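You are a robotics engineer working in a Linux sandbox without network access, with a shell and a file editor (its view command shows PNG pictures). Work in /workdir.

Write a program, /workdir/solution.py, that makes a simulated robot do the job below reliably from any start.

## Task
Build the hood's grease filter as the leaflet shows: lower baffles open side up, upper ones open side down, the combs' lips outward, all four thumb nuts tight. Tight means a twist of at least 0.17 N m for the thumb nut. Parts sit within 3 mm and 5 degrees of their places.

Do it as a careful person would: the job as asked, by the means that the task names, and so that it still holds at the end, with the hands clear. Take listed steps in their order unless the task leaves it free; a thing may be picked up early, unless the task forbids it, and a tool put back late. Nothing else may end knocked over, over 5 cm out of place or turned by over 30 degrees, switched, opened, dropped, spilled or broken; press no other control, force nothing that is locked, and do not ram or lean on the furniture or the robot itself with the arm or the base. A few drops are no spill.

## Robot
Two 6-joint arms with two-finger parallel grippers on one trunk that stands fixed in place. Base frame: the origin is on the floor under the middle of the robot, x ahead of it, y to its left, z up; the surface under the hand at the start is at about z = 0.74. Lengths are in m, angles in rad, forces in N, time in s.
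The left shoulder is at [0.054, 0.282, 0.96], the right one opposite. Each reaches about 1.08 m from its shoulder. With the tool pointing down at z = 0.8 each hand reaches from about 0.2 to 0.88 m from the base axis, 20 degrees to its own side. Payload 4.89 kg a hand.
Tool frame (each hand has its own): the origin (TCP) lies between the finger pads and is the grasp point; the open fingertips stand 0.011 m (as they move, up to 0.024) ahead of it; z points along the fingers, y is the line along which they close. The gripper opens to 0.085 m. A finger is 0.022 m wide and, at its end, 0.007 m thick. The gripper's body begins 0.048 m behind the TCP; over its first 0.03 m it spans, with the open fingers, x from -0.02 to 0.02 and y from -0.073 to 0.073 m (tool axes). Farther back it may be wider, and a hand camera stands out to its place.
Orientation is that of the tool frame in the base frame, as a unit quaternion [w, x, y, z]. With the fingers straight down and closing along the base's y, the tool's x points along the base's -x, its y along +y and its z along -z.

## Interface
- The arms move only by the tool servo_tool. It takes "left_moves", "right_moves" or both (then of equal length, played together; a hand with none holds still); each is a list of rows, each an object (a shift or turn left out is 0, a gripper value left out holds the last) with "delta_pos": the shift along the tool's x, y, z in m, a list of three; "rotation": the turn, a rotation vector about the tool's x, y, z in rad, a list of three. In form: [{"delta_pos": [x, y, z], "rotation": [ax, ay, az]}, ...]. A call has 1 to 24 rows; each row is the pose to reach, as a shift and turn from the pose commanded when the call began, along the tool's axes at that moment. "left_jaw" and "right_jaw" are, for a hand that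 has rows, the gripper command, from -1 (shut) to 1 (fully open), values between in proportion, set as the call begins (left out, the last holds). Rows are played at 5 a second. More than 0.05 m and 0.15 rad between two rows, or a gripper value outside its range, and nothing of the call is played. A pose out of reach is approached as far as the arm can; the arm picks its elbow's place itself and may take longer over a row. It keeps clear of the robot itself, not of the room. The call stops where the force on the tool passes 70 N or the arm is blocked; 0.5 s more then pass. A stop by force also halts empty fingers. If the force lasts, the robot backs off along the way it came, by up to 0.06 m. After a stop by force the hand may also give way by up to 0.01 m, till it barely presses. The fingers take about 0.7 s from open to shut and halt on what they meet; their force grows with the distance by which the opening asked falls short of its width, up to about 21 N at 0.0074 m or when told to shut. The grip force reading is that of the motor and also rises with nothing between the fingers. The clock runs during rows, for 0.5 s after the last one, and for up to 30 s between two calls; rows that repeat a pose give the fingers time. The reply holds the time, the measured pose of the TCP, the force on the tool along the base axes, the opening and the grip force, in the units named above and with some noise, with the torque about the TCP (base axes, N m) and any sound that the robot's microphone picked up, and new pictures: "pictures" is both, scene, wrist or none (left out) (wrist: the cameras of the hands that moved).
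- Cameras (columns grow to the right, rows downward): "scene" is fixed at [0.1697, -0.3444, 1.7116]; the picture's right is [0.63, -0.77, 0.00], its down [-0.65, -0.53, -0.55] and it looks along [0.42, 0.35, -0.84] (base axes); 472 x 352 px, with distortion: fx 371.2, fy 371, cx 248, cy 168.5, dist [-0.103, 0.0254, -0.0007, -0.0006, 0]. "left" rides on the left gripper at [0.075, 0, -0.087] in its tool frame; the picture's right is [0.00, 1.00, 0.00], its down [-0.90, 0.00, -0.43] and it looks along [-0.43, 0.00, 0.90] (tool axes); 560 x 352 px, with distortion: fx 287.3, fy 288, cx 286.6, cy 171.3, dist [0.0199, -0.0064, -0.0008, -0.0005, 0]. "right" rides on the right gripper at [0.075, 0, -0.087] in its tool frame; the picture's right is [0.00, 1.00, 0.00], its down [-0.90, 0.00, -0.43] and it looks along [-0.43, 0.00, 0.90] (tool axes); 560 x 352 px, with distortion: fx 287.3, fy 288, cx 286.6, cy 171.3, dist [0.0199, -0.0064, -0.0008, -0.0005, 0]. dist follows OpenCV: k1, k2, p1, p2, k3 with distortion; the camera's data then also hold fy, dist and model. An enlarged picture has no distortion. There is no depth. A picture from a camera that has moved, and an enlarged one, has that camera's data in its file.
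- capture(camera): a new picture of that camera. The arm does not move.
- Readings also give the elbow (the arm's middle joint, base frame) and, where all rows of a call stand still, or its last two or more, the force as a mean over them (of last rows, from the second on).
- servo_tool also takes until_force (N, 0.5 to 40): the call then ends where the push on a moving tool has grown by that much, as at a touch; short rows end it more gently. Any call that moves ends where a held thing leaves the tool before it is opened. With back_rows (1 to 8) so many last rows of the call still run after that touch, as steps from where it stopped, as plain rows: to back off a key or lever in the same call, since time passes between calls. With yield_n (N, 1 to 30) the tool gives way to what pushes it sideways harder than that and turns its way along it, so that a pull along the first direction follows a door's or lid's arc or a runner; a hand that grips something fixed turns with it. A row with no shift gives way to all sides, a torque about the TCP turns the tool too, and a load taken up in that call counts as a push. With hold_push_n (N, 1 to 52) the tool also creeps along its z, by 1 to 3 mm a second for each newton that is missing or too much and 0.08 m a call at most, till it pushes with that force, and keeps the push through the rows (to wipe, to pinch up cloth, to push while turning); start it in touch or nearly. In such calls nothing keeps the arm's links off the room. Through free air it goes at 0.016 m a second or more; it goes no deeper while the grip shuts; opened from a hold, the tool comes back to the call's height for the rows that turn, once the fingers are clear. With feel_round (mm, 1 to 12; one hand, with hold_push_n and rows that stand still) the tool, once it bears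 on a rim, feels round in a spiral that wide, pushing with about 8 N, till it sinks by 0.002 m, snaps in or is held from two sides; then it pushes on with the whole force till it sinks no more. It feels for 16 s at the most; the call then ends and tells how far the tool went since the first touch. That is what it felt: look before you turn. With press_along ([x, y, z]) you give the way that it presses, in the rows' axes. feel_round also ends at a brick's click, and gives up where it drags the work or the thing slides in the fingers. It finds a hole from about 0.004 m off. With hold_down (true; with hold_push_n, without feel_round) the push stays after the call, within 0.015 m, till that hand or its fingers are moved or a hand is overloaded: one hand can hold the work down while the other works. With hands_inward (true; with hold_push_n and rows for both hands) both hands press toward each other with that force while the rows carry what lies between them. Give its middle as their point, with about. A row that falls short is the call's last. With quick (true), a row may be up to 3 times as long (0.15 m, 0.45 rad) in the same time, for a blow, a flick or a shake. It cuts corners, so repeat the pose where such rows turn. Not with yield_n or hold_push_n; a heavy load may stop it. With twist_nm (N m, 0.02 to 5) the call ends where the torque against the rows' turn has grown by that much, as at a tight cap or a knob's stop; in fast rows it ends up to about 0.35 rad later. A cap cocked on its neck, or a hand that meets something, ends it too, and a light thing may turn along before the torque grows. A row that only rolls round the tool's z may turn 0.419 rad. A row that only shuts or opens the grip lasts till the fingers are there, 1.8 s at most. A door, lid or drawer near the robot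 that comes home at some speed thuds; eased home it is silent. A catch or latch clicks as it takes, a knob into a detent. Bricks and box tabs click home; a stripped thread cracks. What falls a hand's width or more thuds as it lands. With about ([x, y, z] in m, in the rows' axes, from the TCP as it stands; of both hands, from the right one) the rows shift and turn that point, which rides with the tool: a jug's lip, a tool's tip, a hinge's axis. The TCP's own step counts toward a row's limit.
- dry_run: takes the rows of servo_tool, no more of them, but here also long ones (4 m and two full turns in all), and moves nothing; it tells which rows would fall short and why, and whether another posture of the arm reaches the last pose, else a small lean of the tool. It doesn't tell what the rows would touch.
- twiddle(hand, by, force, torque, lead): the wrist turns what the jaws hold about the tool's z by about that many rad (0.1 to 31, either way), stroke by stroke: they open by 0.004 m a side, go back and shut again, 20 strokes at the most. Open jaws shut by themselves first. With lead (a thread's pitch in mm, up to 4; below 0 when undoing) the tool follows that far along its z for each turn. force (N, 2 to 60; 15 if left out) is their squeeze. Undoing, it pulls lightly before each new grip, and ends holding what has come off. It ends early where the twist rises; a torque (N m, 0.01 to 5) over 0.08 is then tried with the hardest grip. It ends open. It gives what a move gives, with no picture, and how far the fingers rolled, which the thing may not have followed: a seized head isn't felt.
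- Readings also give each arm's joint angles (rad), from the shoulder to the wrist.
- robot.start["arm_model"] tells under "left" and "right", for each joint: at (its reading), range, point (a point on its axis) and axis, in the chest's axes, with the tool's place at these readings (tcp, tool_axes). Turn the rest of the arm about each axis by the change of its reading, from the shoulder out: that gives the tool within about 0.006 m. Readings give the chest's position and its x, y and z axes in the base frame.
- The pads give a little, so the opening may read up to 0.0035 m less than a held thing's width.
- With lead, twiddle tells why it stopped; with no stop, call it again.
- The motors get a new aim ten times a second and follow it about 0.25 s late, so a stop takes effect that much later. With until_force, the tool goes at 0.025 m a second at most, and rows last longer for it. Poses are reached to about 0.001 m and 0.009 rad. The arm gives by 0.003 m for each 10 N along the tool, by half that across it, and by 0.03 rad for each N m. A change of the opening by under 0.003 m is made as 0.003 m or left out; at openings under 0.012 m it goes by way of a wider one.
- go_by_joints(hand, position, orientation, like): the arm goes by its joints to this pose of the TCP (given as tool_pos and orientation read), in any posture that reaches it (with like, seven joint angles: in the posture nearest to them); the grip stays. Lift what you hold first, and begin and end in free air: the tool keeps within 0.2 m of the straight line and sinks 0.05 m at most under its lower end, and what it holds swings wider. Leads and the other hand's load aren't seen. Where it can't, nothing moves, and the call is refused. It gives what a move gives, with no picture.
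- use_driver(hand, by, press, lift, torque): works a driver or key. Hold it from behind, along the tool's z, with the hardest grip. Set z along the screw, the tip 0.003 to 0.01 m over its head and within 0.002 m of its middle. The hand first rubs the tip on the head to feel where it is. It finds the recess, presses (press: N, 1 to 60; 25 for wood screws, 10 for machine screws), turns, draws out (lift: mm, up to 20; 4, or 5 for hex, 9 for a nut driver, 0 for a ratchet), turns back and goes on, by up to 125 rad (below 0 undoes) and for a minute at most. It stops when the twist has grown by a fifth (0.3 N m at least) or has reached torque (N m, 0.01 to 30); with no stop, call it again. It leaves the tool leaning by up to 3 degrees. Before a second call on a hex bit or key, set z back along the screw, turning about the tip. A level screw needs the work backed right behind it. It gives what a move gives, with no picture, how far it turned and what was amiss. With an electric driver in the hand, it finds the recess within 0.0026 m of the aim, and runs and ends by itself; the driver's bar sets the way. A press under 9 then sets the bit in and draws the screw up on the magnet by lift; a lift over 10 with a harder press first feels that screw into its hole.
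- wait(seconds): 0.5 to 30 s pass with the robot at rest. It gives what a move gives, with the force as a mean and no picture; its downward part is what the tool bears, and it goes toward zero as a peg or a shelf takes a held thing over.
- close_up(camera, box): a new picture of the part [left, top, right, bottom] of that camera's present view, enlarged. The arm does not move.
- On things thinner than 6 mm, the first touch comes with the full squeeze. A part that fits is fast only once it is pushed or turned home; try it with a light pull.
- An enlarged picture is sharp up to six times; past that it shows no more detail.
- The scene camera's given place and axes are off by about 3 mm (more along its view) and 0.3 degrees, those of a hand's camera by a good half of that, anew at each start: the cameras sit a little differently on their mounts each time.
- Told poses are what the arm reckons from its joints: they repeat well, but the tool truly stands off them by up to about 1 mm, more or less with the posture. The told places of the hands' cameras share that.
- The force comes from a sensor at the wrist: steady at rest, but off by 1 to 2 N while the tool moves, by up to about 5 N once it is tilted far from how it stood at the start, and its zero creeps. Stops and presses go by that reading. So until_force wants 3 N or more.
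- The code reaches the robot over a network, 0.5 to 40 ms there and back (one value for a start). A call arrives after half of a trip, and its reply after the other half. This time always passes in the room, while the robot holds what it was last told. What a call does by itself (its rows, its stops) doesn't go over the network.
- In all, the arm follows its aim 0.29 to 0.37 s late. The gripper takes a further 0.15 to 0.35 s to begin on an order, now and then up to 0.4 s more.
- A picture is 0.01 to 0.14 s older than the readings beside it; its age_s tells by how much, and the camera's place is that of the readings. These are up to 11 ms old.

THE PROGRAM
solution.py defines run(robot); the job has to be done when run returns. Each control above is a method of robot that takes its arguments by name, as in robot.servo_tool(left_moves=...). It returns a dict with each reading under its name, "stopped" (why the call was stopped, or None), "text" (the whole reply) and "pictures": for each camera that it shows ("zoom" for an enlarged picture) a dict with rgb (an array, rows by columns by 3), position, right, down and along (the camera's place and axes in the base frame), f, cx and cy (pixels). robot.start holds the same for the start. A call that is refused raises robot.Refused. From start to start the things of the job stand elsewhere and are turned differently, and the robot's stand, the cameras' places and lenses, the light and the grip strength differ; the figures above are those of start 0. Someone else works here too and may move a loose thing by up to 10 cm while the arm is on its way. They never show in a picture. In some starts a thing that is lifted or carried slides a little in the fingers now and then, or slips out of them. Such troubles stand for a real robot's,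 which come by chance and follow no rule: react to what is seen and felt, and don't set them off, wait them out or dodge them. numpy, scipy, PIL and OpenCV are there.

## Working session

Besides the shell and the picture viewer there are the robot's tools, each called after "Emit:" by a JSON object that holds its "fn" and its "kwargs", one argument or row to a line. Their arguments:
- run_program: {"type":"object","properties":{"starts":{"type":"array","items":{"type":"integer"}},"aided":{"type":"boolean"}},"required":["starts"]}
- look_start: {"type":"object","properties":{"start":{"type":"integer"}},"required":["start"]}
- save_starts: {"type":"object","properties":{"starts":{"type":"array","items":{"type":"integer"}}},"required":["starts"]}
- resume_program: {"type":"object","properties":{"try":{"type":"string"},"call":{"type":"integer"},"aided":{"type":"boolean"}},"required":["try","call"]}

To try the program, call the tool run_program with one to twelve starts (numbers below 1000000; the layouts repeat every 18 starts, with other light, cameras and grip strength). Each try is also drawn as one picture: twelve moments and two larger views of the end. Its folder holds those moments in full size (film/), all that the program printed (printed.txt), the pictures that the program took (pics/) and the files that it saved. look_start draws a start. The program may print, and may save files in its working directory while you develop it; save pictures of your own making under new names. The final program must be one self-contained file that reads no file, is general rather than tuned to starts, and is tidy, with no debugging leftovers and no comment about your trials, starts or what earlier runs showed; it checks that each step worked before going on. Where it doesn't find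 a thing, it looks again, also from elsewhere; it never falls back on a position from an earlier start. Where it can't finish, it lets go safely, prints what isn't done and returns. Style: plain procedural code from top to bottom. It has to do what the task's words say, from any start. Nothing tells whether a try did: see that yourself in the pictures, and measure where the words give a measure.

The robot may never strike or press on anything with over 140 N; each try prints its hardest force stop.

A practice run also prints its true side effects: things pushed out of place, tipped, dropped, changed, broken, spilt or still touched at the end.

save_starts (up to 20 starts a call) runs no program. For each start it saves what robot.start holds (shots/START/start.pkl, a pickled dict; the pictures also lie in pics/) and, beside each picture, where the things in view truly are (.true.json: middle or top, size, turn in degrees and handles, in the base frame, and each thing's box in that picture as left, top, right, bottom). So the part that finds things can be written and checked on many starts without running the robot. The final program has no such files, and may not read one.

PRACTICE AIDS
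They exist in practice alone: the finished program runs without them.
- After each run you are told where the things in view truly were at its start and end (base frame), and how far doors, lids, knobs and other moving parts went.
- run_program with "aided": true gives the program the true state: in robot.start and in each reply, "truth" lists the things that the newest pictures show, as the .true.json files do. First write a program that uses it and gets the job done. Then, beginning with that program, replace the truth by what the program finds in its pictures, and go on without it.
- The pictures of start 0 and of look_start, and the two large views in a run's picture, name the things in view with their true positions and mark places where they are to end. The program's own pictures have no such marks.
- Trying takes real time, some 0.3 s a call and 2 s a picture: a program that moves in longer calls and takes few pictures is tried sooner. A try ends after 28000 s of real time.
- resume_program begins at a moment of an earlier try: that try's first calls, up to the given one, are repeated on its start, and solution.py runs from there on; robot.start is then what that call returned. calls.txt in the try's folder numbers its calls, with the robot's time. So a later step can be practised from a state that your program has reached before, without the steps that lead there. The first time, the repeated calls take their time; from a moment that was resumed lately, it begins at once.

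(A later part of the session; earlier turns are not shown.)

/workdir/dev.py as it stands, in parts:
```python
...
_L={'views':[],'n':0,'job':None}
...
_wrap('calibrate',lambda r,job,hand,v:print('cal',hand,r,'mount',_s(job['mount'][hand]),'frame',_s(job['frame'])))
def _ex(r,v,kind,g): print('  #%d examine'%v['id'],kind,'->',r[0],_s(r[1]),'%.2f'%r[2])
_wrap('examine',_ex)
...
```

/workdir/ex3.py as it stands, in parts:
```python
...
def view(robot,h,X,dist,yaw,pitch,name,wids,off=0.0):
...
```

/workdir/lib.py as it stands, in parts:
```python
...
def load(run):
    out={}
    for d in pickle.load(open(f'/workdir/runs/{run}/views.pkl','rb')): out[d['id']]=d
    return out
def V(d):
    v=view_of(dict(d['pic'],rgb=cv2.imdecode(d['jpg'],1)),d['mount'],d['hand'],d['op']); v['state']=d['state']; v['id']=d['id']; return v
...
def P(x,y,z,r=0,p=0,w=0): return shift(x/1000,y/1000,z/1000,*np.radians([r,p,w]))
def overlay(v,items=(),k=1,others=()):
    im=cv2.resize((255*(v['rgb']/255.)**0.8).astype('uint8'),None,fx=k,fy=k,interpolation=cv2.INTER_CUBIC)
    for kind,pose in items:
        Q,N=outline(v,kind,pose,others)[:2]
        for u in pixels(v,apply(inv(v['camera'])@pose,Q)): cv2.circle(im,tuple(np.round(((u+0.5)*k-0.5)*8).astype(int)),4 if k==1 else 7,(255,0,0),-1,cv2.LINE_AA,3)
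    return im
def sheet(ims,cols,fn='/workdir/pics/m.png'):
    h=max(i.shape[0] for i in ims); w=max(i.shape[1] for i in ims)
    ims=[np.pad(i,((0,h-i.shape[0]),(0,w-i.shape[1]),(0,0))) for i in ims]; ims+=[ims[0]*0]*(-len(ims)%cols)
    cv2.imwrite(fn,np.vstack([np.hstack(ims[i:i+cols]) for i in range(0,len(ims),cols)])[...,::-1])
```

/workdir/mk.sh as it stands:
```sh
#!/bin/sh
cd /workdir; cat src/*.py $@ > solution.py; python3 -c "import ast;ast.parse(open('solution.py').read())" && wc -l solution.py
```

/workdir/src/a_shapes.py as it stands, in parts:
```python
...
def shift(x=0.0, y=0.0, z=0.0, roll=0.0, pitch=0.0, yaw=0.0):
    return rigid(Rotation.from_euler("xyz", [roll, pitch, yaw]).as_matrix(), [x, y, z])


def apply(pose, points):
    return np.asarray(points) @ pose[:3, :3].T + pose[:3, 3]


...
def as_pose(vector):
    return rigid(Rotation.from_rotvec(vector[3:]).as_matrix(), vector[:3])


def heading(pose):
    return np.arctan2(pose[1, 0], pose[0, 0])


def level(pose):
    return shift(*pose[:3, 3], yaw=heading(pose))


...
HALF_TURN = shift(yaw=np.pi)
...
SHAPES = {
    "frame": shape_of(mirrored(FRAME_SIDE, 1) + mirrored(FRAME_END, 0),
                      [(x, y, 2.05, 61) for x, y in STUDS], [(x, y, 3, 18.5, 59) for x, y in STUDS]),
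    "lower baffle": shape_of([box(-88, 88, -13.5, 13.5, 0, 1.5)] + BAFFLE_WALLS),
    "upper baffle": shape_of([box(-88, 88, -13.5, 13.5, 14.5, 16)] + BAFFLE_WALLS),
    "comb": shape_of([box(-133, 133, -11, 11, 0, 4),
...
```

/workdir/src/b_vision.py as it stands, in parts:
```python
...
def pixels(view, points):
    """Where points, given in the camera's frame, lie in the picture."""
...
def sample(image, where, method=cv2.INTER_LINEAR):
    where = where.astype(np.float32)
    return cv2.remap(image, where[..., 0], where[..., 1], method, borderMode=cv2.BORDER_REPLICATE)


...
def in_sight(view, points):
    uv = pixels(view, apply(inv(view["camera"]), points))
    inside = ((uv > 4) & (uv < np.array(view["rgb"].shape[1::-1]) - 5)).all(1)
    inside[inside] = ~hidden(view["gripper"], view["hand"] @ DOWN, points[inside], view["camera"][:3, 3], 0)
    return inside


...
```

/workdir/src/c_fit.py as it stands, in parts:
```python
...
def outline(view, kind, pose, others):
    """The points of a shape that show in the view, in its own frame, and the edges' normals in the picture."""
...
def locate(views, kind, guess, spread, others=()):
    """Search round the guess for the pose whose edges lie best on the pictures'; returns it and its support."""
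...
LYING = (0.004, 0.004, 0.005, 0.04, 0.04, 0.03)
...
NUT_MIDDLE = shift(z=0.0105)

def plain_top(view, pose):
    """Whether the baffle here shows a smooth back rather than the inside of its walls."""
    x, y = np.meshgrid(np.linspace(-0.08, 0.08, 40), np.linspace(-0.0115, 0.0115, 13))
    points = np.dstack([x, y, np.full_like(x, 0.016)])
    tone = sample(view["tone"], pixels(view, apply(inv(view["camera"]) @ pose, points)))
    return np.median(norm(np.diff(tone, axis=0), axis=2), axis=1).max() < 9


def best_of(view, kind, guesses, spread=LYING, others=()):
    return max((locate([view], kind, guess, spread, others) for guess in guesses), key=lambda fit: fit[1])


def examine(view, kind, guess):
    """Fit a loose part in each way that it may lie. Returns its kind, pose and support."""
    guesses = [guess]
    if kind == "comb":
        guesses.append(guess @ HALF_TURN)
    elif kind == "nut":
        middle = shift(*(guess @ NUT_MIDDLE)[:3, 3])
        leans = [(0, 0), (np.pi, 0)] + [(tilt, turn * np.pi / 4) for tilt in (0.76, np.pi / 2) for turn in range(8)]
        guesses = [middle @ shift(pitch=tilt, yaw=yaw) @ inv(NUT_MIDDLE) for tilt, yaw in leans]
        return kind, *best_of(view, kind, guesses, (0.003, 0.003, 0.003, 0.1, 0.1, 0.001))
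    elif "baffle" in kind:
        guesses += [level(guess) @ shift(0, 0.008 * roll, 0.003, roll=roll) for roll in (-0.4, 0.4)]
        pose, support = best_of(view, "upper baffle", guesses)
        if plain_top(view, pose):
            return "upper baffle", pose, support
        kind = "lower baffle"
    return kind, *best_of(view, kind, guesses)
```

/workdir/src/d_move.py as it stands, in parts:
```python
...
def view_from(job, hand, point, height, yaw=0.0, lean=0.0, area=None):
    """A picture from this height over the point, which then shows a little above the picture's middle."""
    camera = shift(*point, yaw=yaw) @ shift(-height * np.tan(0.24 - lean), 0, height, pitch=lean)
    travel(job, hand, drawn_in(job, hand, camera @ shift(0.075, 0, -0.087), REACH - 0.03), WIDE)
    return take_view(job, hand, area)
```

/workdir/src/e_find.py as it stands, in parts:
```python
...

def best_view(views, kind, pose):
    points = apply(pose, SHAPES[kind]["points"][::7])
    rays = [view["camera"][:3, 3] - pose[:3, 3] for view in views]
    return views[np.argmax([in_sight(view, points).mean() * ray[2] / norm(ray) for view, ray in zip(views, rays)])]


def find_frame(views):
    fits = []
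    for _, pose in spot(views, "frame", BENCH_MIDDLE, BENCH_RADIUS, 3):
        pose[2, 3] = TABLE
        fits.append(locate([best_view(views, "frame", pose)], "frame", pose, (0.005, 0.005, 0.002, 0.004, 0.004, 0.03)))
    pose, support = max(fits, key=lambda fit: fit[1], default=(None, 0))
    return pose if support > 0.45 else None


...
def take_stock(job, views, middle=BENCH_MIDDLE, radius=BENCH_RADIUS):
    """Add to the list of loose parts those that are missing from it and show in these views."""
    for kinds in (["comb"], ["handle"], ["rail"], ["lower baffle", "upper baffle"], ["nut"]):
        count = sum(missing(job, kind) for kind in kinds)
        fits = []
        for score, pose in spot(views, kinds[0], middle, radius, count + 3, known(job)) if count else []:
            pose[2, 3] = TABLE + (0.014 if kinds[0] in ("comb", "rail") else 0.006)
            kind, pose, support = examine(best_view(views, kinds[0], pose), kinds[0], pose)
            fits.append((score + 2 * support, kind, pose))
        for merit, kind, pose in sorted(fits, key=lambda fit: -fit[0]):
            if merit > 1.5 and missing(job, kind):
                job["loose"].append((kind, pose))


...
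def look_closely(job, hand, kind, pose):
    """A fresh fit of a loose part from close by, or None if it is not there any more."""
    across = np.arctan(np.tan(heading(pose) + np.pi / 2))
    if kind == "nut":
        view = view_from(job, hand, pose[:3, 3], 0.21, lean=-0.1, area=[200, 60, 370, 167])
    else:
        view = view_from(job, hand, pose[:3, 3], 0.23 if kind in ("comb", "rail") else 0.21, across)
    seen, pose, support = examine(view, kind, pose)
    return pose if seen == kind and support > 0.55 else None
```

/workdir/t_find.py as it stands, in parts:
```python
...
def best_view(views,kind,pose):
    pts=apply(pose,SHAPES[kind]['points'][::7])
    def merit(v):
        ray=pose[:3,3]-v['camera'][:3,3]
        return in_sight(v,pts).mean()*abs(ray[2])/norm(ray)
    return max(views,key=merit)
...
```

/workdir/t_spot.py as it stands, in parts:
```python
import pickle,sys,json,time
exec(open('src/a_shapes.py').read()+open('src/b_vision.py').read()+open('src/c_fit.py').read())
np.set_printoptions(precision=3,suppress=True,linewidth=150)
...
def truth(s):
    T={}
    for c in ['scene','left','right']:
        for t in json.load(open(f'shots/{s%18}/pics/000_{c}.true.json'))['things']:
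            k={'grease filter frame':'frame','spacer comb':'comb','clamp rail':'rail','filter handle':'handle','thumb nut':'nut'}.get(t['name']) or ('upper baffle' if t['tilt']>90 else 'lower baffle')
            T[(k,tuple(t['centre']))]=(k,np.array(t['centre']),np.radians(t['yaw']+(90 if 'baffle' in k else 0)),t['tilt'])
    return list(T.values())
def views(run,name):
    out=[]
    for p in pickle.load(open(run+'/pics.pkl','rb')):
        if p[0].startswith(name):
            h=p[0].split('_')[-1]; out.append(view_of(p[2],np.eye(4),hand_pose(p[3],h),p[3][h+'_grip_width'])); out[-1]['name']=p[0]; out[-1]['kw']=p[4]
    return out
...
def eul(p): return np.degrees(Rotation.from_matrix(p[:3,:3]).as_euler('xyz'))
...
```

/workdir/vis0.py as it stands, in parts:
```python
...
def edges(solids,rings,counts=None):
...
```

View /workdir/pics/m.png

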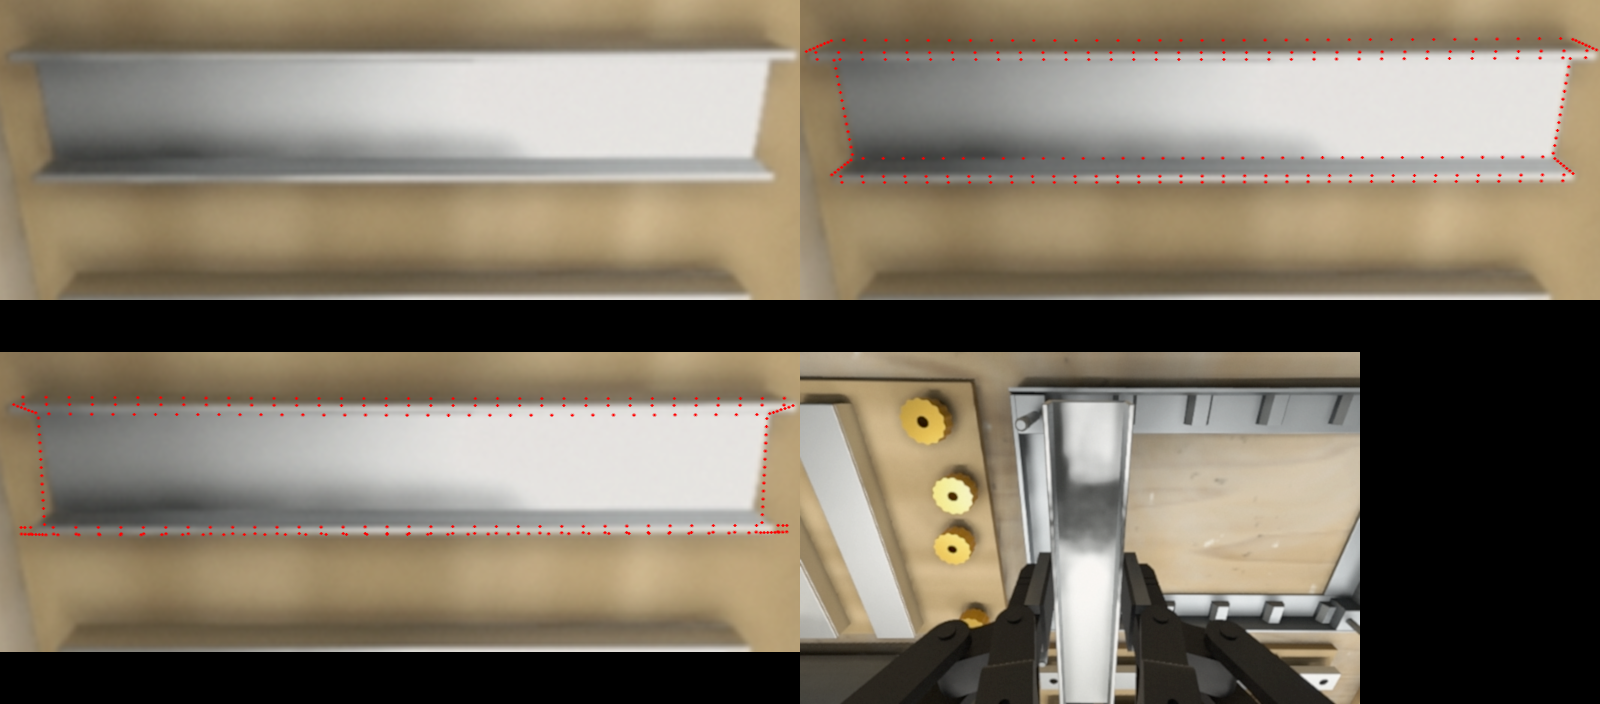

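```bash
cd /workdir && python3 - <<'E'
s=open('src/c_fit.py').read()
a=s.index('def best_of')
s=s[:a]+'''def best_of(view, kind, guesses, spread=LYING, others=()):
    """Of the fits from several guesses, the one that explains the greatest length of edges."""
    fits, merits = [locate([view], kind, guess, spread, others) for guess in guesses], []
    for pose, support in fits:
        points, normals = outline(view, kind, pose, others)
        where = pixels(view, apply(inv(view["camera"]) @ pose, points))
        apart = where[:, None] - where
        same_edge = (np.abs((apart * normals).sum(2)) < 1) & (norm(apart, axis=2) < 9)
        merits.append((1 / same_edge.sum(0)).sum() * (support - 0.4) if support > 0.4 else support - 0.4)
    return fits[np.argmax(merits)]


def examine(view, kind, guess):
    """Fit a loose part in each way that it may lie. Returns its kind, pose and support."""
    if kind == "nut":
        middle = shift(*(guess @ NUT_MIDDLE)[:3, 3])
        leans = [(0, 0), (np.pi, 0)] + [(tilt, turn * np.pi / 4) for tilt in (0.76, np.pi / 2) for turn in range(8)]
        guesses = [middle @ shift(pitch=tilt, yaw=yaw) @ inv(NUT_MIDDLE) for tilt, yaw in leans]
        return kind, *best_of(view, kind, guesses, (0.003, 0.003, 0.003, 0.06, 0.06, 0.001))
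    guesses = [guess, level(guess)]
    if kind == "comb":
        guesses += [pose @ shift(y=0.0036) @ HALF_TURN for pose in guesses]
    if "baffle" in kind:
        middle = level(guess @ shift(z=0.008))
        guesses = [middle @ shift(roll=roll) @ shift(z=-0.008) for roll in (0, -0.4, 0.4)]
        pose, support = best_of(view, "upper baffle", guesses)
        if plain_top(view, pose):
            return "upper baffle", pose, support
        kind = "lower baffle"
    return kind, *best_of(view, kind, guesses)
'''
open('src/c_fit.py','w').write(s)
E
cat > t_baf.py <<'E'
from t_find import *
rng=np.random.default_rng(0)
for run in sys.argv[1:]:
    s=int(run.split('start')[1]); vs=views(run,'survey'); line=''
    for k,c,yaw,tilt in truth(s):
        if 'baffle' not in k: continue
        g=shift(c[0],c[1],0.746,yaw=yaw)@as_pose(rng.normal(size=6)*[.002,.002,0,0,0,.02])
        v=best_view(vs,k,g); kk,p,su=examine(v,k,g)
        pp=best_of(v,'upper baffle',[g])[0]
        x, y = np.meshgrid(np.linspace(-0.08, 0.08, 40), np.linspace(-0.0115, 0.0115, 13))
        tone = sample(v["tone"], pixels(v, apply(inv(v["camera"]) @ pp, np.dstack([x, y, np.full_like(x, 0.016)]))))
        m=np.median(norm(np.diff(tone, axis=0), axis=2), axis=1).max()
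        line+=f' {k[0]}{kk[0]}:{m:.0f},{eul(p)[0]:.0f}'
    print(s,line)
E
python3 t_baf.py runs/008_start{0,1,2,3,5,10} > o1.txt & python3 t_baf.py runs/008_start{12,13,14,15,16,17} > o2.txt; wait; cat o1.txt o2.txt
```

```text
0  ll:27,0 ll:14,0 ll:25,-2 lu:43,23 ll:26,1 uu:1,19 uu:1,-2 uu:1,0 uu:1,-5
1  ll:30,1 lu:6,2 ll:9,-2 ll:17,0 ll:10,-0 uu:0,-1 uu:1,-6 uu:1,0 uu:1,4
2  lu:8,5 ll:41,0 ll:57,-3 ll:12,2 ll:37,2 uu:2,1 uu:2,15 uu:1,-17 uu:1,-4
3  ll:34,5 ll:44,-2 ll:57,1 ll:36,2 ll:13,0 uu:1,14 uu:1,0 uu:1,-6 uu:1,0
5  lu:5,-15 ll:30,1 ll:45,-2 lu:8,1 ll:21,0 uu:0,1 uu:1,7 uu:1,-17 uu:0,-3
10  lu:6,-5 ll:10,4 lu:25,23 lu:60,23 lu:14,-23 uu:2,-3 uu:1,1 uu:2,7 uu:1,1
12  lu:9,-2 ll:32,-21 ll:42,-2 ll:10,2 ll:25,-2 uu:1,0 uu:1,6 uu:1,-7 uu:1,-2
13  lu:21,25 ll:49,-2 lu:65,22 lu:8,1 ll:25,1 uu:1,-1 uu:1,-2 uu:1,1 uu:1,-5
14  ll:28,1 lu:9,-1 ll:21,-5 ll:42,-3 ll:41,-4 uu:0,-2 uu:0,2 uu:0,-1 uu:1,1
15  lu:58,23 ll:35,0 lu:62,22 ll:43,-1 ll:22,1 uu:0,0 uu:1,16 uu:0,-18 uu:0,-4
16  ll:17,24 lu:23,22 ll:65,-3 ll:10,1 ll:23,1 uu:4,1 uu:4,7 uu:3,-18 uu:3,-3
17  ll:15,24 ll:14,20 ll:16,-1 lu:76,-21 ll:35,-2 uu:1,-6 uu:1,1 uu:1,4 uu:1,17
```

```bash
cd /workdir && python3 - <<'E'
s=open('src/c_fit.py').read()
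a=s.index('def plain_top')
s=s[:a]+'''def streaks(view, pose):
    """The clearest lengthwise edge within a baffle's outline: its back has none, its inside has."""
    x, y = np.meshgrid(np.linspace(-0.08, 0.08, 40), np.linspace(-0.0115, 0.0115, 13))
    points = apply(pose, np.dstack([x, y, np.full_like(x, 0.016)]))
    tone = sample(view["tone"], pixels(view, apply(inv(view["camera"]), points)))
    return np.median(norm(np.diff(tone, axis=0), axis=2) * in_sight(view, points[6]), axis=1).max()


def edge_length(view, kind, pose, others):
    """How much of the shape's edges shows, counting those that fall on each other once."""
    points, normals = outline(view, kind, pose, others)
    where = pixels(view, apply(inv(view["camera"]) @ pose, points))
    apart = where[:, None] - where
    return (1 / ((np.abs((apart * normals).sum(2)) < 1) & (norm(apart, axis=2) < 9)).sum(0)).sum()


def best_of(views, kind, guesses, spread=LYING, others=()):
    """Of the fits from several guesses, the one that explains most."""
    fits = [locate(views, kind, guess, spread, others) for guess in guesses]
    return max(fits, key=lambda fit: (fit[1] - 0.4) * (
        sum(edge_length(view, kind, fit[0], others) for view in views) if fit[1] > 0.4 else 1))


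def examine(views, kind, guess):
    """Fit a loose part in each way that it may lie. Returns its kind, pose and support."""
    if kind == "nut":
        middle = shift(*(guess @ NUT_MIDDLE)[:3, 3])
        leans = [(0, 0), (np.pi, 0)] + [(tilt, turn * np.pi / 4) for tilt in (0.76, np.pi / 2) for turn in range(8)]
        guesses = [middle @ shift(pitch=tilt, yaw=yaw) @ inv(NUT_MIDDLE) for tilt, yaw in leans]
        return kind, *best_of(views, kind, guesses, (0.003, 0.003, 0.003, 0.06, 0.06, 0.001))
    guesses = [guess, level(guess)]
    if kind == "comb":
        guesses += [pose @ shift(y=0.0036) @ HALF_TURN for pose in guesses]
    if "baffle" in kind:
        middle = level(guess @ shift(z=0.008))
        guesses = [middle @ shift(roll=roll) @ shift(z=-0.008) for roll in (0, -0.4, 0.4)]
        pose, _ = locate(views, "upper baffle", guesses[0], LYING)
        kind = "lower baffle" if max(streaks(view, pose) for view in views) > 8 else "upper baffle"
    return kind, *best_of(views, kind, guesses)
'''
open('src/c_fit.py','w').write(s)
s=open('src/e_find.py').read()
a=s.index('def best_view'); b=s.index('def find_frame')
s=s[:a]+'''def best_views(views, kind, pose, count):
    """The views that show most of the thing, most nearly from above."""
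    points = apply(pose, SHAPES[kind]["points"][::7])
    return sorted(views, key=lambda view: -in_sight(view, points).mean()
                  / norm(view["camera"][:3, 3] - pose[:3, 3]))[:count]


'''+s[b:]
s=s.replace('[best_view(views, "frame", pose)]','best_views(views, "frame", pose, 1)').replace('best_view(views, kinds[0], pose)','best_views(views, kinds[0], pose, 3)')
a=s.index('    across = np.arctan')
s=s[:a]+'''    if kind == "nut":
        views = [view_from(job, hand, pose[:3, 3], 0.2, 0, lean, [200, 60, 370, 167]) for lean in (-0.45, 0)]
    else:
        across = np.arctan(np.tan(heading(pose) + np.pi / 2))
        views = [view_from(job, hand, pose[:3, 3], 0.22, across, lean) for lean in (-0.35, 0)]
    seen, pose, support = examine(views, kind, pose)
    return pose if seen == kind and support > 0.55 else None
'''
open('src/e_find.py','w').write(s)
s=open('dev.py').read()
s=s.replace("%v['id'],kind,'->'","%v[-1]['id'],kind,'->'")
s=s.replace("def _ex(r,v,kind,g): print(","def _ex(r,v,kind,g): print(' ' if _L['job'].get('bare') is not None else '~',")
open('dev.py','w').write(s)
E
./mk.sh dev.py
```

```text
1002 solution.py
```

Emit:
{"fn": "run_program", "kwargs": {
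  "starts": [0,16,14,2]
}}

```text
start 0: the program ran to its end; ended at 145 s after 71 calls; force stops 0; side effects: gf low4 is still touched; picture: runs/011_start0/film.png
truly, at the start (base frame, m): grease filter frame middle [0.66, 0.13, 0.771], turned -90.0 degrees; baffle middle [0.616, 0.637, 0.753], turned -131.0 degrees; baffle middle [0.654, 0.517, 0.756], turned -87.0 degrees; baffle middle [0.657, 0.457, 0.756], turned -87.0 degrees; baffle middle [0.66, 0.397, 0.756], turned -87.0 degrees; baffle middle [0.663, 0.338, 0.756], turned -87.0 degrees; baffle middle [0.665, -0.117, 0.756], turned 90.0 degrees; baffle middle [0.665, -0.179, 0.756], turned 90.0 degrees; baffle middle [0.665, -0.241, 0.756], turned 90.0 degrees; baffle middle [0.665, -0.303, 0.756], turned 90.0 degrees; spacer comb middle [0.79, 0.464, 0.766], turned 93.0 degrees; clamp rail middle [0.807, 0.131, 0.76], turned -90.0 degrees; filter handle middle [0.665, -0.362, 0.767], turned 0.0 degrees; spacer comb middle [0.851, 0.467, 0.766], turned -87.0 degrees; clamp rail middle [0.863, 0.131, 0.76], turned -90.0 degrees; filter handle middle [0.665, -0.416, 0.767], turned 0.0 degrees
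truly, at the end (base frame, m): grease filter frame middle [0.66, 0.13, 0.771], turned -90.0 degrees; baffle middle [0.616, 0.637, 0.753], turned -131.0 degrees; baffle middle [0.654, 0.517, 0.756], turned -87.0 degrees; baffle middle [0.657, 0.457, 0.756], turned -87.0 degrees; baffle middle [0.66, 0.397, 0.756], turned -87.0 degrees; baffle middle [0.67, 0.038, 0.793], turned -90.0 degrees; baffle middle [0.665, -0.117, 0.756], turned 90.0 degrees; baffle middle [0.665, -0.179, 0.756], turned 90.0 degrees; baffle middle [0.665, -0.241, 0.756], turned 90.0 degrees; baffle middle [0.665, -0.303, 0.756], turned 90.0 degrees; clamp rail middle [0.807, 0.131, 0.76], turned -90.0 degrees; filter handle middle [0.665, -0.362, 0.767], turned 0.0 degrees; spacer comb middle [0.851, 0.467, 0.766], turned -87.0 degrees; clamp rail middle [0.863, 0.131, 0.76], turned -90.0 degrees; filter handle middle [0.665, -0.416, 0.767], turned 0.0 degrees; thumb nut middle [0.585, -0.055, 0.756], turned 180.0 degrees
le -> upper baffle [665.2 -240.6 748.0 0.3 -0.3 -0.1] 0.90
~   #16 examine lower baffle -> lower baffle [657.3 456.9 746.1 -1.1 -0.4 2.9] 0.69
~   #22 examine lower baffle -> lower baffle [660.0 397.1 746.0 0.3 -0.8 2.7] 0.69
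~   #16 examine lower baffle -> upper baffle [1044.2 -337.1 743.0 24.4 2.5 100.5] 0.39
~   #24 examine nut -> nut [630.5 -45.8 748.3 2.7 -1.9 -0.0] 0.80
~   #22 examine nut -> nut [745.4 -54.3 748.0 0.6 -2.3 -0.0] 0.76
~   #24 examine nut -> nut [669.9 -54.1 748.1 2.0 -2.6 -0.0] 0.77
~   #24 examine nut -> nut [585.1 -54.4 748.1 1.4 1.1 0.0] 0.77
~   #9 examine nut -> nut [729.2 -388.5 753.5 -180.0 89.4 -90.0] 0.37
~   #9 examine nut -> nut [691.3 -353.8 762.0 0.1 86.1 89.9] 0.40
~   #5 examine nut -> nut [732.4 -350.9 750.6 -0.3 87.8 90.3] 0.45
stock {'lower baffle': 5, 'comb': 2, 'upper baffle': 4, 'rail': 2, 'handle': 2, 'nut': 4}
== #43 t76 lower baffle 0
    #48 examine lower baffle -> lower baffle [662.9 337.0 746.7 -0.5 -0.2 2.9] 0.70
  #50 lower short 0.3 F [0.0, 0.1, 0.5]
  #53 held [17.3 -0.3 -30.6 -0.3 -0.1 0.1] 0.81
  picked left w 30.0 f 20.9 F [-0.5, -0.3, -0.4]
  #55 held [16.8 -0.2 -30.7 -0.3 -0.1 0.2] 0.84
  #55 frame [659.9 129.4 740.3 0.0 -0.0 90.1] 0.73
  #57 held [13.0 -0.1 -30.7 -0.4 -0.0 0.2] 0.82
  #57 frame [659.9 129.7 739.9 -0.0 0.0 90.1] 0.77
  #59 held [11.1 -0.1 -30.8 -0.3 -0.1 0.2] 0.82
  #59 frame [660.2 129.6 739.9 -0.0 -0.0 90.0] 0.75
  #61 held [9.1 -0.1 -31.0 -0.3 -0.1 0.2] 0.79
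  #61 frame [660.0 129.6 739.8 -0.0 0.0 90.0] 0.74
  #63 held [6.8 -0.3 -30.6 -0.3 0.1 0.2] 0.80
  #63 frame [660.0 129.5 739.9 -0.0 0.0 90.0] 0.75
  #65 held [6.6 -0.4 -30.5 -0.4 -0.1 0.2] 0.80
  #65 frame [660.2 129.4 740.0 -0.0 -0.0 90.0] 0.74
   #70 t144 STOP stopped in row 8 (left hand): the force on the tool changed by as much as was asked; the commanded pose now lies on the row's line, as far along as th
  #70 lower short 4.1 F [0.0, 0.0, 1.9]
Traceback (most recent call last):
  File "solution.py", line 995, in run
    try: _run(robot)
         ~~~~^^^^^^^
  File "solution.py", line 937, in run
    add_part(job, kind)
    ~~~~~~~~^^^^^^^^^^^
  File "solution.py", line 950, in g
    r=f(*a,**k)
  File "solution.py", line 920, in add_part
    seat_part(job, hand, seat)
    ~~~~~~~~~^^^^^^^^^^^^^^^^^
  File "solution.py", line 886, in seat_part
    raise Trouble(f"the {kind} stopped {short:.3f} m above its place")
<run_path>.Trouble: the lower baffle stopped 0.004 m above its place

END calls 71 placed 0 t 145 real 174

start 16: the program ran to its end; ended at 115 s after 48 calls; force stops 0; side effects: none; picture: runs/011_start16/film.png
truly, at the start (base frame, m): grease filter frame middle [0.601, 0.135, 0.771], turned -86.0 degrees; baffle middle [0.515, 0.599, 0.753], turned 106.0 degrees; baffle middle [0.615, 0.506, 0.756], turned -90.0 degrees; baffle middle [0.615, 0.446, 0.756], turned -90.0 degrees; baffle middle [0.615, 0.386, 0.756], turned -90.0 degrees; baffle middle [0.615, 0.326, 0.756], turned -90.0 degrees; baffle middle [0.606, -0.117, 0.756], turned 92.0 degrees; baffle middle [0.607, -0.178, 0.756], turned 92.0 degrees; baffle middle [0.609, -0.24, 0.756], turned 92.0 degrees; baffle middle [0.611, -0.302, 0.756], turned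 92.0 degrees; spacer comb middle [0.744, 0.508, 0.766], turned -87.0 degrees; clamp rail middle [0.757, 0.131, 0.76], turned -90.0 degrees; filter handle middle [0.612, -0.361, 0.767], turned 2.0 degrees; spacer comb middle [0.81, 0.446, 0.766], turned -90.0 degrees; clamp rail middle [0.813, 0.131, 0.76], turned -90.0 degrees; filter handle middle [0.631, -0.456, 0.759], turned -177.0 degrees
truly, at the end (base frame, m): grease filter frame middle [0.601, 0.135, 0.771], turned -86.0 degrees; baffle middle [0.515, 0.599, 0.753], turned 106.0 degrees; baffle middle [0.615, 0.506, 0.756], turned -90.0 degrees; baffle middle [0.615, 0.446, 0.756], turned -90.0 degrees; baffle middle [0.615, 0.386, 0.756], turned -90.0 degrees; baffle middle [0.615, 0.326, 0.756], turned -90.0 degrees; baffle middle [0.606, -0.117, 0.756], turned 92.0 degrees; baffle middle [0.607, -0.178, 0.756], turned 92.0 degrees; baffle middle [0.609, -0.24, 0.756], turned 92.0 degrees; baffle middle [0.611, -0.302, 0.756], turned 92.0 degrees; spacer comb middle [0.744, 0.508, 0.766], turned -87.0 degrees; clamp rail middle [0.757, 0.131, 0.76], turned -90.0 degrees; filter handle middle [0.612, -0.361, 0.767], turned 2.0 degrees; spacer comb middle [0.81, 0.446, 0.766], turned -90.0 degrees; clamp rail middle [0.813, 0.131, 0.76], turned -90.0 degrees; filter handle middle [0.631, -0.456, 0.759], turned -177.0 degrees
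andle [630.8 -456.5 739.8 0.2 0.2 2.8] 0.71
~   #11 examine handle -> handle [612.2 -361.2 748.2 0.6 0.2 1.4] 0.77
~   #11 examine rail -> rail [813.4 130.7 757.0 -3.4 -0.2 90.0] 0.69
~   #11 examine rail -> rail [757.3 130.7 756.2 -1.7 -0.2 89.9] 0.68
~   #26 examine rail -> rail [520.2 601.1 749.0 -0.2 -4.5 21.4] 0.28
~   #24 examine rail -> rail [622.9 444.7 746.3 -4.0 -0.3 -0.1] 0.37
~   #24 examine rail -> rail [625.4 508.3 752.2 -1.8 0.3 -0.0] 0.39
~   #24 examine lower baffle -> lower baffle [615.8 505.8 746.8 0.9 -0.0 -0.2] 0.58
~   #26 examine lower baffle -> lower baffle [516.7 596.3 745.3 -25.0 -0.3 16.2] 0.73
~   #11 examine lower baffle -> upper baffle [610.5 -299.3 750.0 12.8 -0.9 1.4] 0.73
~   #16 examine lower baffle -> lower baffle [615.8 445.7 746.9 -1.1 -0.0 0.0] 0.67
~   #18 examine lower baffle -> lower baffle [615.8 325.3 746.6 -0.8 -0.1 -0.1] 0.69
~   #5 examine lower baffle -> upper baffle [606.0 -116.0 748.1 3.0 -0.4 1.3] 0.80
~   #3 examine lower baffle -> upper baffle [609.1 -240.5 747.3 0.1 -0.4 1.4] 0.80
~   #13 examine lower baffle -> upper baffle [607.5 -178.3 747.6 0.8 -0.4 1.4] 0.77
~   #26 examine lower baffle -> lower baffle [615.9 386.2 745.9 1.4 0.0 0.1] 0.69
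~   #11 examine lower baffle -> upper baffle [990.6 -337.3 745.0 24.6 1.5 100.1] 0.38
~   #20 examine lower baffle -> upper baffle [327.5 818.8 744.0 -0.5 0.7 89.3] 0.22
~   #24 examine nut -> nut [631.3 -53.3 747.3 1.9 -2.0 -0.0] 0.72
~   #13 examine nut -> nut [701.2 -44.6 748.7 -1.2 -2.0 0.0] 0.71
~   #24 examine nut -> nut [525.1 -56.3 747.2 1.6 -0.3 -0.0] 0.67
~   #24 examine nut -> nut [577.0 -54.4 747.6 2.4 1.2 0.0] 0.72
~   #11 examine nut -> nut [641.1 -352.7 753.3 -0.9 86.0 90.9] 0.48
~   #22 examine nut -> nut [978.4 -13.5 740.3 -0.5 47.0 90.0] 0.47
~   #22 examine nut -> nut [783.2 518.6 751.7 -0.2 85.0 -89.8] 0.38
stock {'lower baffle': 5, 'comb': 2, 'upper baffle': 4, 'rail': 2, 'handle': 2, 'nut': 4}
== #43 t75 lower baffle 0
    #48 examine lower baffle -> lower baffle [516.1 595.5 745.1 -23.7 -0.4 16.4] 0.53
Traceback (most recent call last):
  File "solution.py", line 995, in run
    try: _run(robot)
         ~~~~^^^^^^^
  File "solution.py", line 937, in run
    add_part(job, kind)
    ~~~~~~~~^^^^^^^^^^^
  File "solution.py", line 950, in g
    r=f(*a,**k)
  File "solution.py", line 912, in add_part
    raise Trouble(f"the {kind} is not where it was")
<run_path>.Trouble: the lower baffle is not where it was

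END calls 48 placed 0 t 115 real 147

start 14: the program ran to its end; ended at 178 s after 93 calls; force stops 0; side effects: gf low3 is still touched; picture: runs/011_start14/film.png
truly, at the start (base frame, m): grease filter frame middle [0.71, 0.18, 0.771], turned -90.0 degrees; baffle middle [0.715, 0.701, 0.752], turned -130.0 degrees; baffle middle [0.715, 0.556, 0.756], turned -90.0 degrees; baffle middle [0.715, 0.496, 0.756], turned -90.0 degrees; baffle middle [0.715, 0.436, 0.756], turned -90.0 degrees; baffle middle [0.715, 0.376, 0.756], turned -90.0 degrees; baffle middle [0.715, -0.067, 0.756], turned 90.0 degrees; baffle middle [0.715, -0.129, 0.756], turned 90.0 degrees; baffle middle [0.715, -0.191, 0.756], turned 90.0 degrees; baffle middle [0.715, -0.253, 0.756], turned 90.0 degrees; spacer comb middle [0.848, 0.496, 0.766], turned 90.0 degrees; clamp rail middle [0.857, 0.181, 0.76], turned -90.0 degrees; filter handle middle [0.715, -0.312, 0.767], turned 0.0 degrees; spacer comb middle [0.91, 0.496, 0.766], turned -90.0 degrees; clamp rail middle [0.913, 0.181, 0.76], turned -90.0 degrees; filter handle middle [0.725, -0.409, 0.759], turned -180.0 degrees
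truly, at the end (base frame, m): grease filter frame middle [0.71, 0.18, 0.771], turned -90.0 degrees; baffle middle [0.715, 0.701, 0.752], turned -130.0 degrees; baffle middle [0.715, 0.556, 0.756], turned -90.0 degrees; baffle middle [0.715, 0.496, 0.756], turned -90.0 degrees; baffle middle [0.72, 0.133, 0.793], turned -90.0 degrees; baffle middle [0.709, 0.087, 0.751], turned -90.0 degrees; baffle middle [0.715, -0.067, 0.756], turned 90.0 degrees; baffle middle [0.715, -0.129, 0.756], turned 90.0 degrees; baffle middle [0.715, -0.191, 0.756], turned 90.0 degrees; baffle middle [0.715, -0.253, 0.756], turned 90.0 degrees; spacer comb middle [0.848, 0.496, 0.766], turned 90.0 degrees; clamp rail middle [0.857, 0.181, 0.76], turned -90.0 degrees; filter handle middle [0.715, -0.312, 0.767], turned 0.0 degrees; spacer comb middle [0.91, 0.496, 0.766], turned -90.0 degrees; clamp rail middle [0.913, 0.181, 0.76], turned -90.0 degrees; filter handle middle [0.725, -0.409, 0.759], turned -180.0 degrees
xamine nut -> nut [690.1 -5.3 748.3 -0.9 -1.7 0.0] 0.72
~   #5 examine nut -> nut [784.4 -301.7 753.7 -0.4 82.0 90.4] 0.41
~   #22 examine nut -> nut [742.7 -4.9 748.5 0.5 -0.5 -0.0] 0.73
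stock {'lower baffle': 5, 'comb': 2, 'upper baffle': 4, 'rail': 2, 'handle': 2, 'nut': 4}
== #43 t76 lower baffle 0
    #48 examine lower baffle -> lower baffle [715.6 375.2 747.2 -0.6 -0.3 0.2] 0.65
  #50 lower short 0.6 F [-0.2, 0.3, 0.4]
  #53 held [17.4 -0.3 -31.0 -0.3 0.3 0.1] 0.77
  picked left w 29.9 f 22.2 F [0.1, 0.1, -0.7]
  #55 held [17.3 -0.4 -31.1 -0.3 0.4 -0.0] 0.82
  #55 frame [710.6 179.3 740.6 -0.0 -0.0 90.1] 0.69
  #57 held [17.5 -0.1 -31.4 -0.3 0.4 -0.0] 0.83
  #57 frame [710.6 179.9 740.0 -0.0 0.0 90.1] 0.69
  #62 lower short 0.1 F [-0.4, 0.3, 0.0]
  #66 frame [710.7 179.2 740.0 -0.0 0.0 90.0] 0.68
  seat lower baffle 0 [0.2 0.2 -0.3 0.2 -0.1 0.2] 0.56
== #66 t145 lower baffle 1
    #70 examine lower baffle -> lower baffle [715.8 435.1 747.2 -0.9 -0.3 0.0] 0.62
  #72 lower short 0.7 F [-0.3, 0.6, 0.3]
  #75 held [17.1 -0.4 -31.4 -0.6 0.4 0.1] 0.75
  picked left w 29.9 f 21.2 F [-0.2, 0.2, -0.6]
  #77 held [17.2 -0.3 -31.6 -0.5 0.5 0.1] 0.76
  #77 frame [710.8 179.5 740.3 -0.0 -0.0 90.1] 0.70
  #79 held [12.0 -0.3 -31.3 -0.5 0.7 0.1] 0.77
  #79 frame [710.8 179.8 740.1 -0.0 -0.0 90.1] 0.72
  #81 held [11.2 -0.4 -31.2 -0.5 0.7 0.1] 0.75
  #81 frame [710.7 179.7 740.2 -0.0 -0.0 90.1] 0.69
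  #83 held [9.7 -0.4 -31.3 -0.5 1.0 0.1] 0.75
  #83 frame [710.9 179.6 740.1 -0.0 0.0 90.1] 0.70
  #85 held [7.2 -0.5 -30.9 -0.5 1.0 0.2] 0.74
  #85 frame [710.8 179.6 740.3 -0.0 -0.0 90.1] 0.69
  #87 held [6.8 -0.6 -31.2 -0.5 1.0 0.1] 0.74
  #87 frame [710.6 179.5 740.3 -0.0 -0.0 90.1] 0.70
   #92 t176 STOP stopped in row 8 (left hand): the force on the tool changed by as much as was asked; the commanded pose now lies on the row's line, as far along as th
  #92 lower short 4.6 F [-0.3, 0.4, 1.9]
Traceback (most recent call last):
  File "solution.py", line 995, in run
    try: _run(robot)
         ~~~~^^^^^^^
  File "solution.py", line 937, in run
    add_part(job, kind)
    ~~~~~~~~^^^^^^^^^^^
  File "solution.py", line 950, in g
    r=f(*a,**k)
  File "solution.py", line 920, in add_part
    seat_part(job, hand, seat)
    ~~~~~~~~~^^^^^^^^^^^^^^^^^
  File "solution.py", line 886, in seat_part
    raise Trouble(f"the {kind} stopped {short:.3f} m above its place")
<run_path>.Trouble: the lower baffle stopped 0.005 m above its place

END calls 93 placed 1 t 178 real 194

start 2: the program ran to its end; ended at 131 s after 54 calls; force stops 0; side effects: none; picture: runs/011_start2/film.png
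truly, at the start (base frame, m): grease filter frame middle [0.662, 0.117, 0.771], turned -170.0 degrees; baffle middle [0.645, 0.639, 0.748], turned -72.0 degrees; baffle middle [0.703, 0.496, 0.756], turned -90.0 degrees; baffle middle [0.703, 0.436, 0.756], turned -90.0 degrees; baffle middle [0.703, 0.376, 0.756], turned -90.0 degrees; baffle middle [0.654, 0.307, 0.756], turned -116.0 degrees; baffle middle [0.695, -0.12, 0.756], turned 85.0 degrees; baffle middle [0.69, -0.182, 0.756], turned 85.0 degrees; baffle middle [0.684, -0.244, 0.756], turned 85.0 degrees; baffle middle [0.679, -0.306, 0.756], turned 85.0 degrees; spacer comb middle [0.831, 0.466, 0.766], turned 84.0 degrees; clamp rail middle [0.857, 0.131, 0.76], turned -90.0 degrees; filter handle middle [0.626, -0.372, 0.767], turned 179.0 degrees; spacer comb middle [0.898, 0.437, 0.766], turned -90.0 degrees; clamp rail middle [0.913, 0.131, 0.76], turned -90.0 degrees; filter handle middle [0.67, -0.418, 0.767], turned -5.0 degrees
truly, at the end (base frame, m): grease filter frame middle [0.662, 0.117, 0.771], turned -170.0 degrees; baffle middle [0.645, 0.639, 0.748], turned -72.0 degrees; baffle middle [0.703, 0.496, 0.756], turned -90.0 degrees; baffle middle [0.569, 0.1, 0.755], turned -170.0 degrees; baffle middle [0.703, 0.376, 0.756], turned -90.0 degrees; baffle middle [0.654, 0.307, 0.756], turned -116.0 degrees; baffle middle [0.695, -0.12, 0.756], turned 85.0 degrees; baffle middle [0.69, -0.182, 0.756], turned 85.0 degrees; baffle middle [0.684, -0.244, 0.756], turned 85.0 degrees; baffle middle [0.679, -0.306, 0.756], turned 85.0 degrees; spacer comb middle [0.831, 0.466, 0.766], turned 84.0 degrees; clamp rail middle [0.857, 0.131, 0.76], turned -90.0 degrees; filter handle middle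 [0.626, -0.372, 0.767], turned 179.0 degrees; spacer comb middle [0.898, 0.437, 0.766], turned -90.0 degrees; clamp rail middle [0.913, 0.131, 0.76], turned -90.0 degrees; filter handle middle [0.67, -0.418, 0.767], turned -5.0 degrees
 0.73
~   #20 examine lower baffle -> lower baffle [703.9 436.0 746.6 -1.0 -0.6 0.6] 0.74
~   #18 examine lower baffle -> lower baffle [655.4 307.2 746.9 -0.4 0.3 153.8] 0.71
~   #13 examine lower baffle -> upper baffle [694.8 -120.0 748.2 -3.1 0.4 175.1] 0.88
~   #3 examine lower baffle -> upper baffle [679.2 -302.7 750.5 -14.1 0.2 175.1] 0.76
~   #5 examine lower baffle -> upper baffle [689.4 -182.4 748.0 -0.1 0.3 175.1] 0.79
~   #3 examine lower baffle -> upper baffle [684.4 -244.1 747.7 -0.3 0.4 175.1] 0.87
~   #16 examine lower baffle -> lower baffle [1102.4 -334.2 746.9 21.6 0.3 89.7] 0.46
~   #22 examine lower baffle -> lower baffle [989.0 -171.5 749.8 -0.3 1.5 74.4] 0.34
~   #11 examine lower baffle -> lower baffle [592.3 -398.7 747.0 22.7 -0.7 144.8] 0.20
~   #24 examine nut -> nut [621.4 -51.4 747.2 2.2 -0.7 -0.0] 0.75
~   #24 examine nut -> nut [674.9 -56.3 747.0 1.0 -2.2 -0.0] 0.75
~   #22 examine nut -> nut [779.9 -64.9 747.5 1.1 -1.3 -0.0] 0.74
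~   #13 examine nut -> nut [727.0 -61.0 748.4 -0.3 -2.3 0.0] 0.76
~   #20 examine nut -> nut [822.2 286.1 761.6 -0.4 83.9 90.4] 0.36
stock {'lower baffle': 5, 'comb': 2, 'upper baffle': 4, 'rail': 2, 'handle': 2, 'nut': 4}
== #43 t76 lower baffle 0
    #48 examine lower baffle -> lower baffle [703.7 436.1 747.4 -0.0 -0.5 0.6] 0.74
  #50 lower short 0.7 F [0.1, -0.4, 0.7]
  #53 held [17.1 0.6 -31.1 -0.1 0.4 -0.2] 0.80
  picked left w 30.0 f 24.7 F [0.6, 0.0, -0.7]
   #54 t131 STOP stopped in row 15 (left hand): the held thing left the tool; the commanded pose is now the measured one
recent call last):
  File "solution.py", line 995, in run
    try: _run(robot)
         ~~~~^^^^^^^
  File "solution.py", line 937, in run
    add_part(job, kind)
    ~~~~~~~~^^^^^^^^^^^
  File "solution.py", line 950, in g
    r=f(*a,**k)
  File "solution.py", line 920, in add_part
    seat_part(job, hand, seat)
    ~~~~~~~~~^^^^^^^^^^^^^^^^^
  File "solution.py", line 881, in seat_part
    goal = line_up(job, hand, seat)
  File "solution.py", line 868, in line_up
    travel(job, hand, goal)
    ~~~~~~^^^^^^^^^^^^^^^^^
  File "solution.py", line 597, in travel
    move(job, hand, *route(job, hand, goal), gap=gap)
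    ~~~~^^^^^^^^^^^^^^^^^^^^^^^^^^^^^^^^^^^^^^^^^^^^^
  File "solution.py", line 561, in move
    raise Trouble(f"the {hand} arm {stopped}")
<run_path>.Trouble: the left arm stopped in row 15 (left hand): the held thing left the tool; the commanded pose is now the measured one

END calls 54 placed 0 t 131 real 156
```

```bash
cd /workdir && python3 - <<'E'
from lib import *
ims=[]
for run,ids in [('011_start0',[53,55,57,61]),('011_start14',[75,77,79,83])]:
    D=load(run)
    for i in ids:
        v=V(D[i]); ims.append(overlay(v,[],3)[:400,640:1080])
D=load('011_start16'); 
for i in (46,48): ims.append(overlay(V(D[i]),[('lower baffle',P(516.1,595.5,745.1,-23.7,-0.4,16.4))],2)[100:400,300:740]); ims.append(overlay(V(D[i]),[],2)[100:400,300:740])
sheet(ims,4)
E
```

```text
(no output)
```

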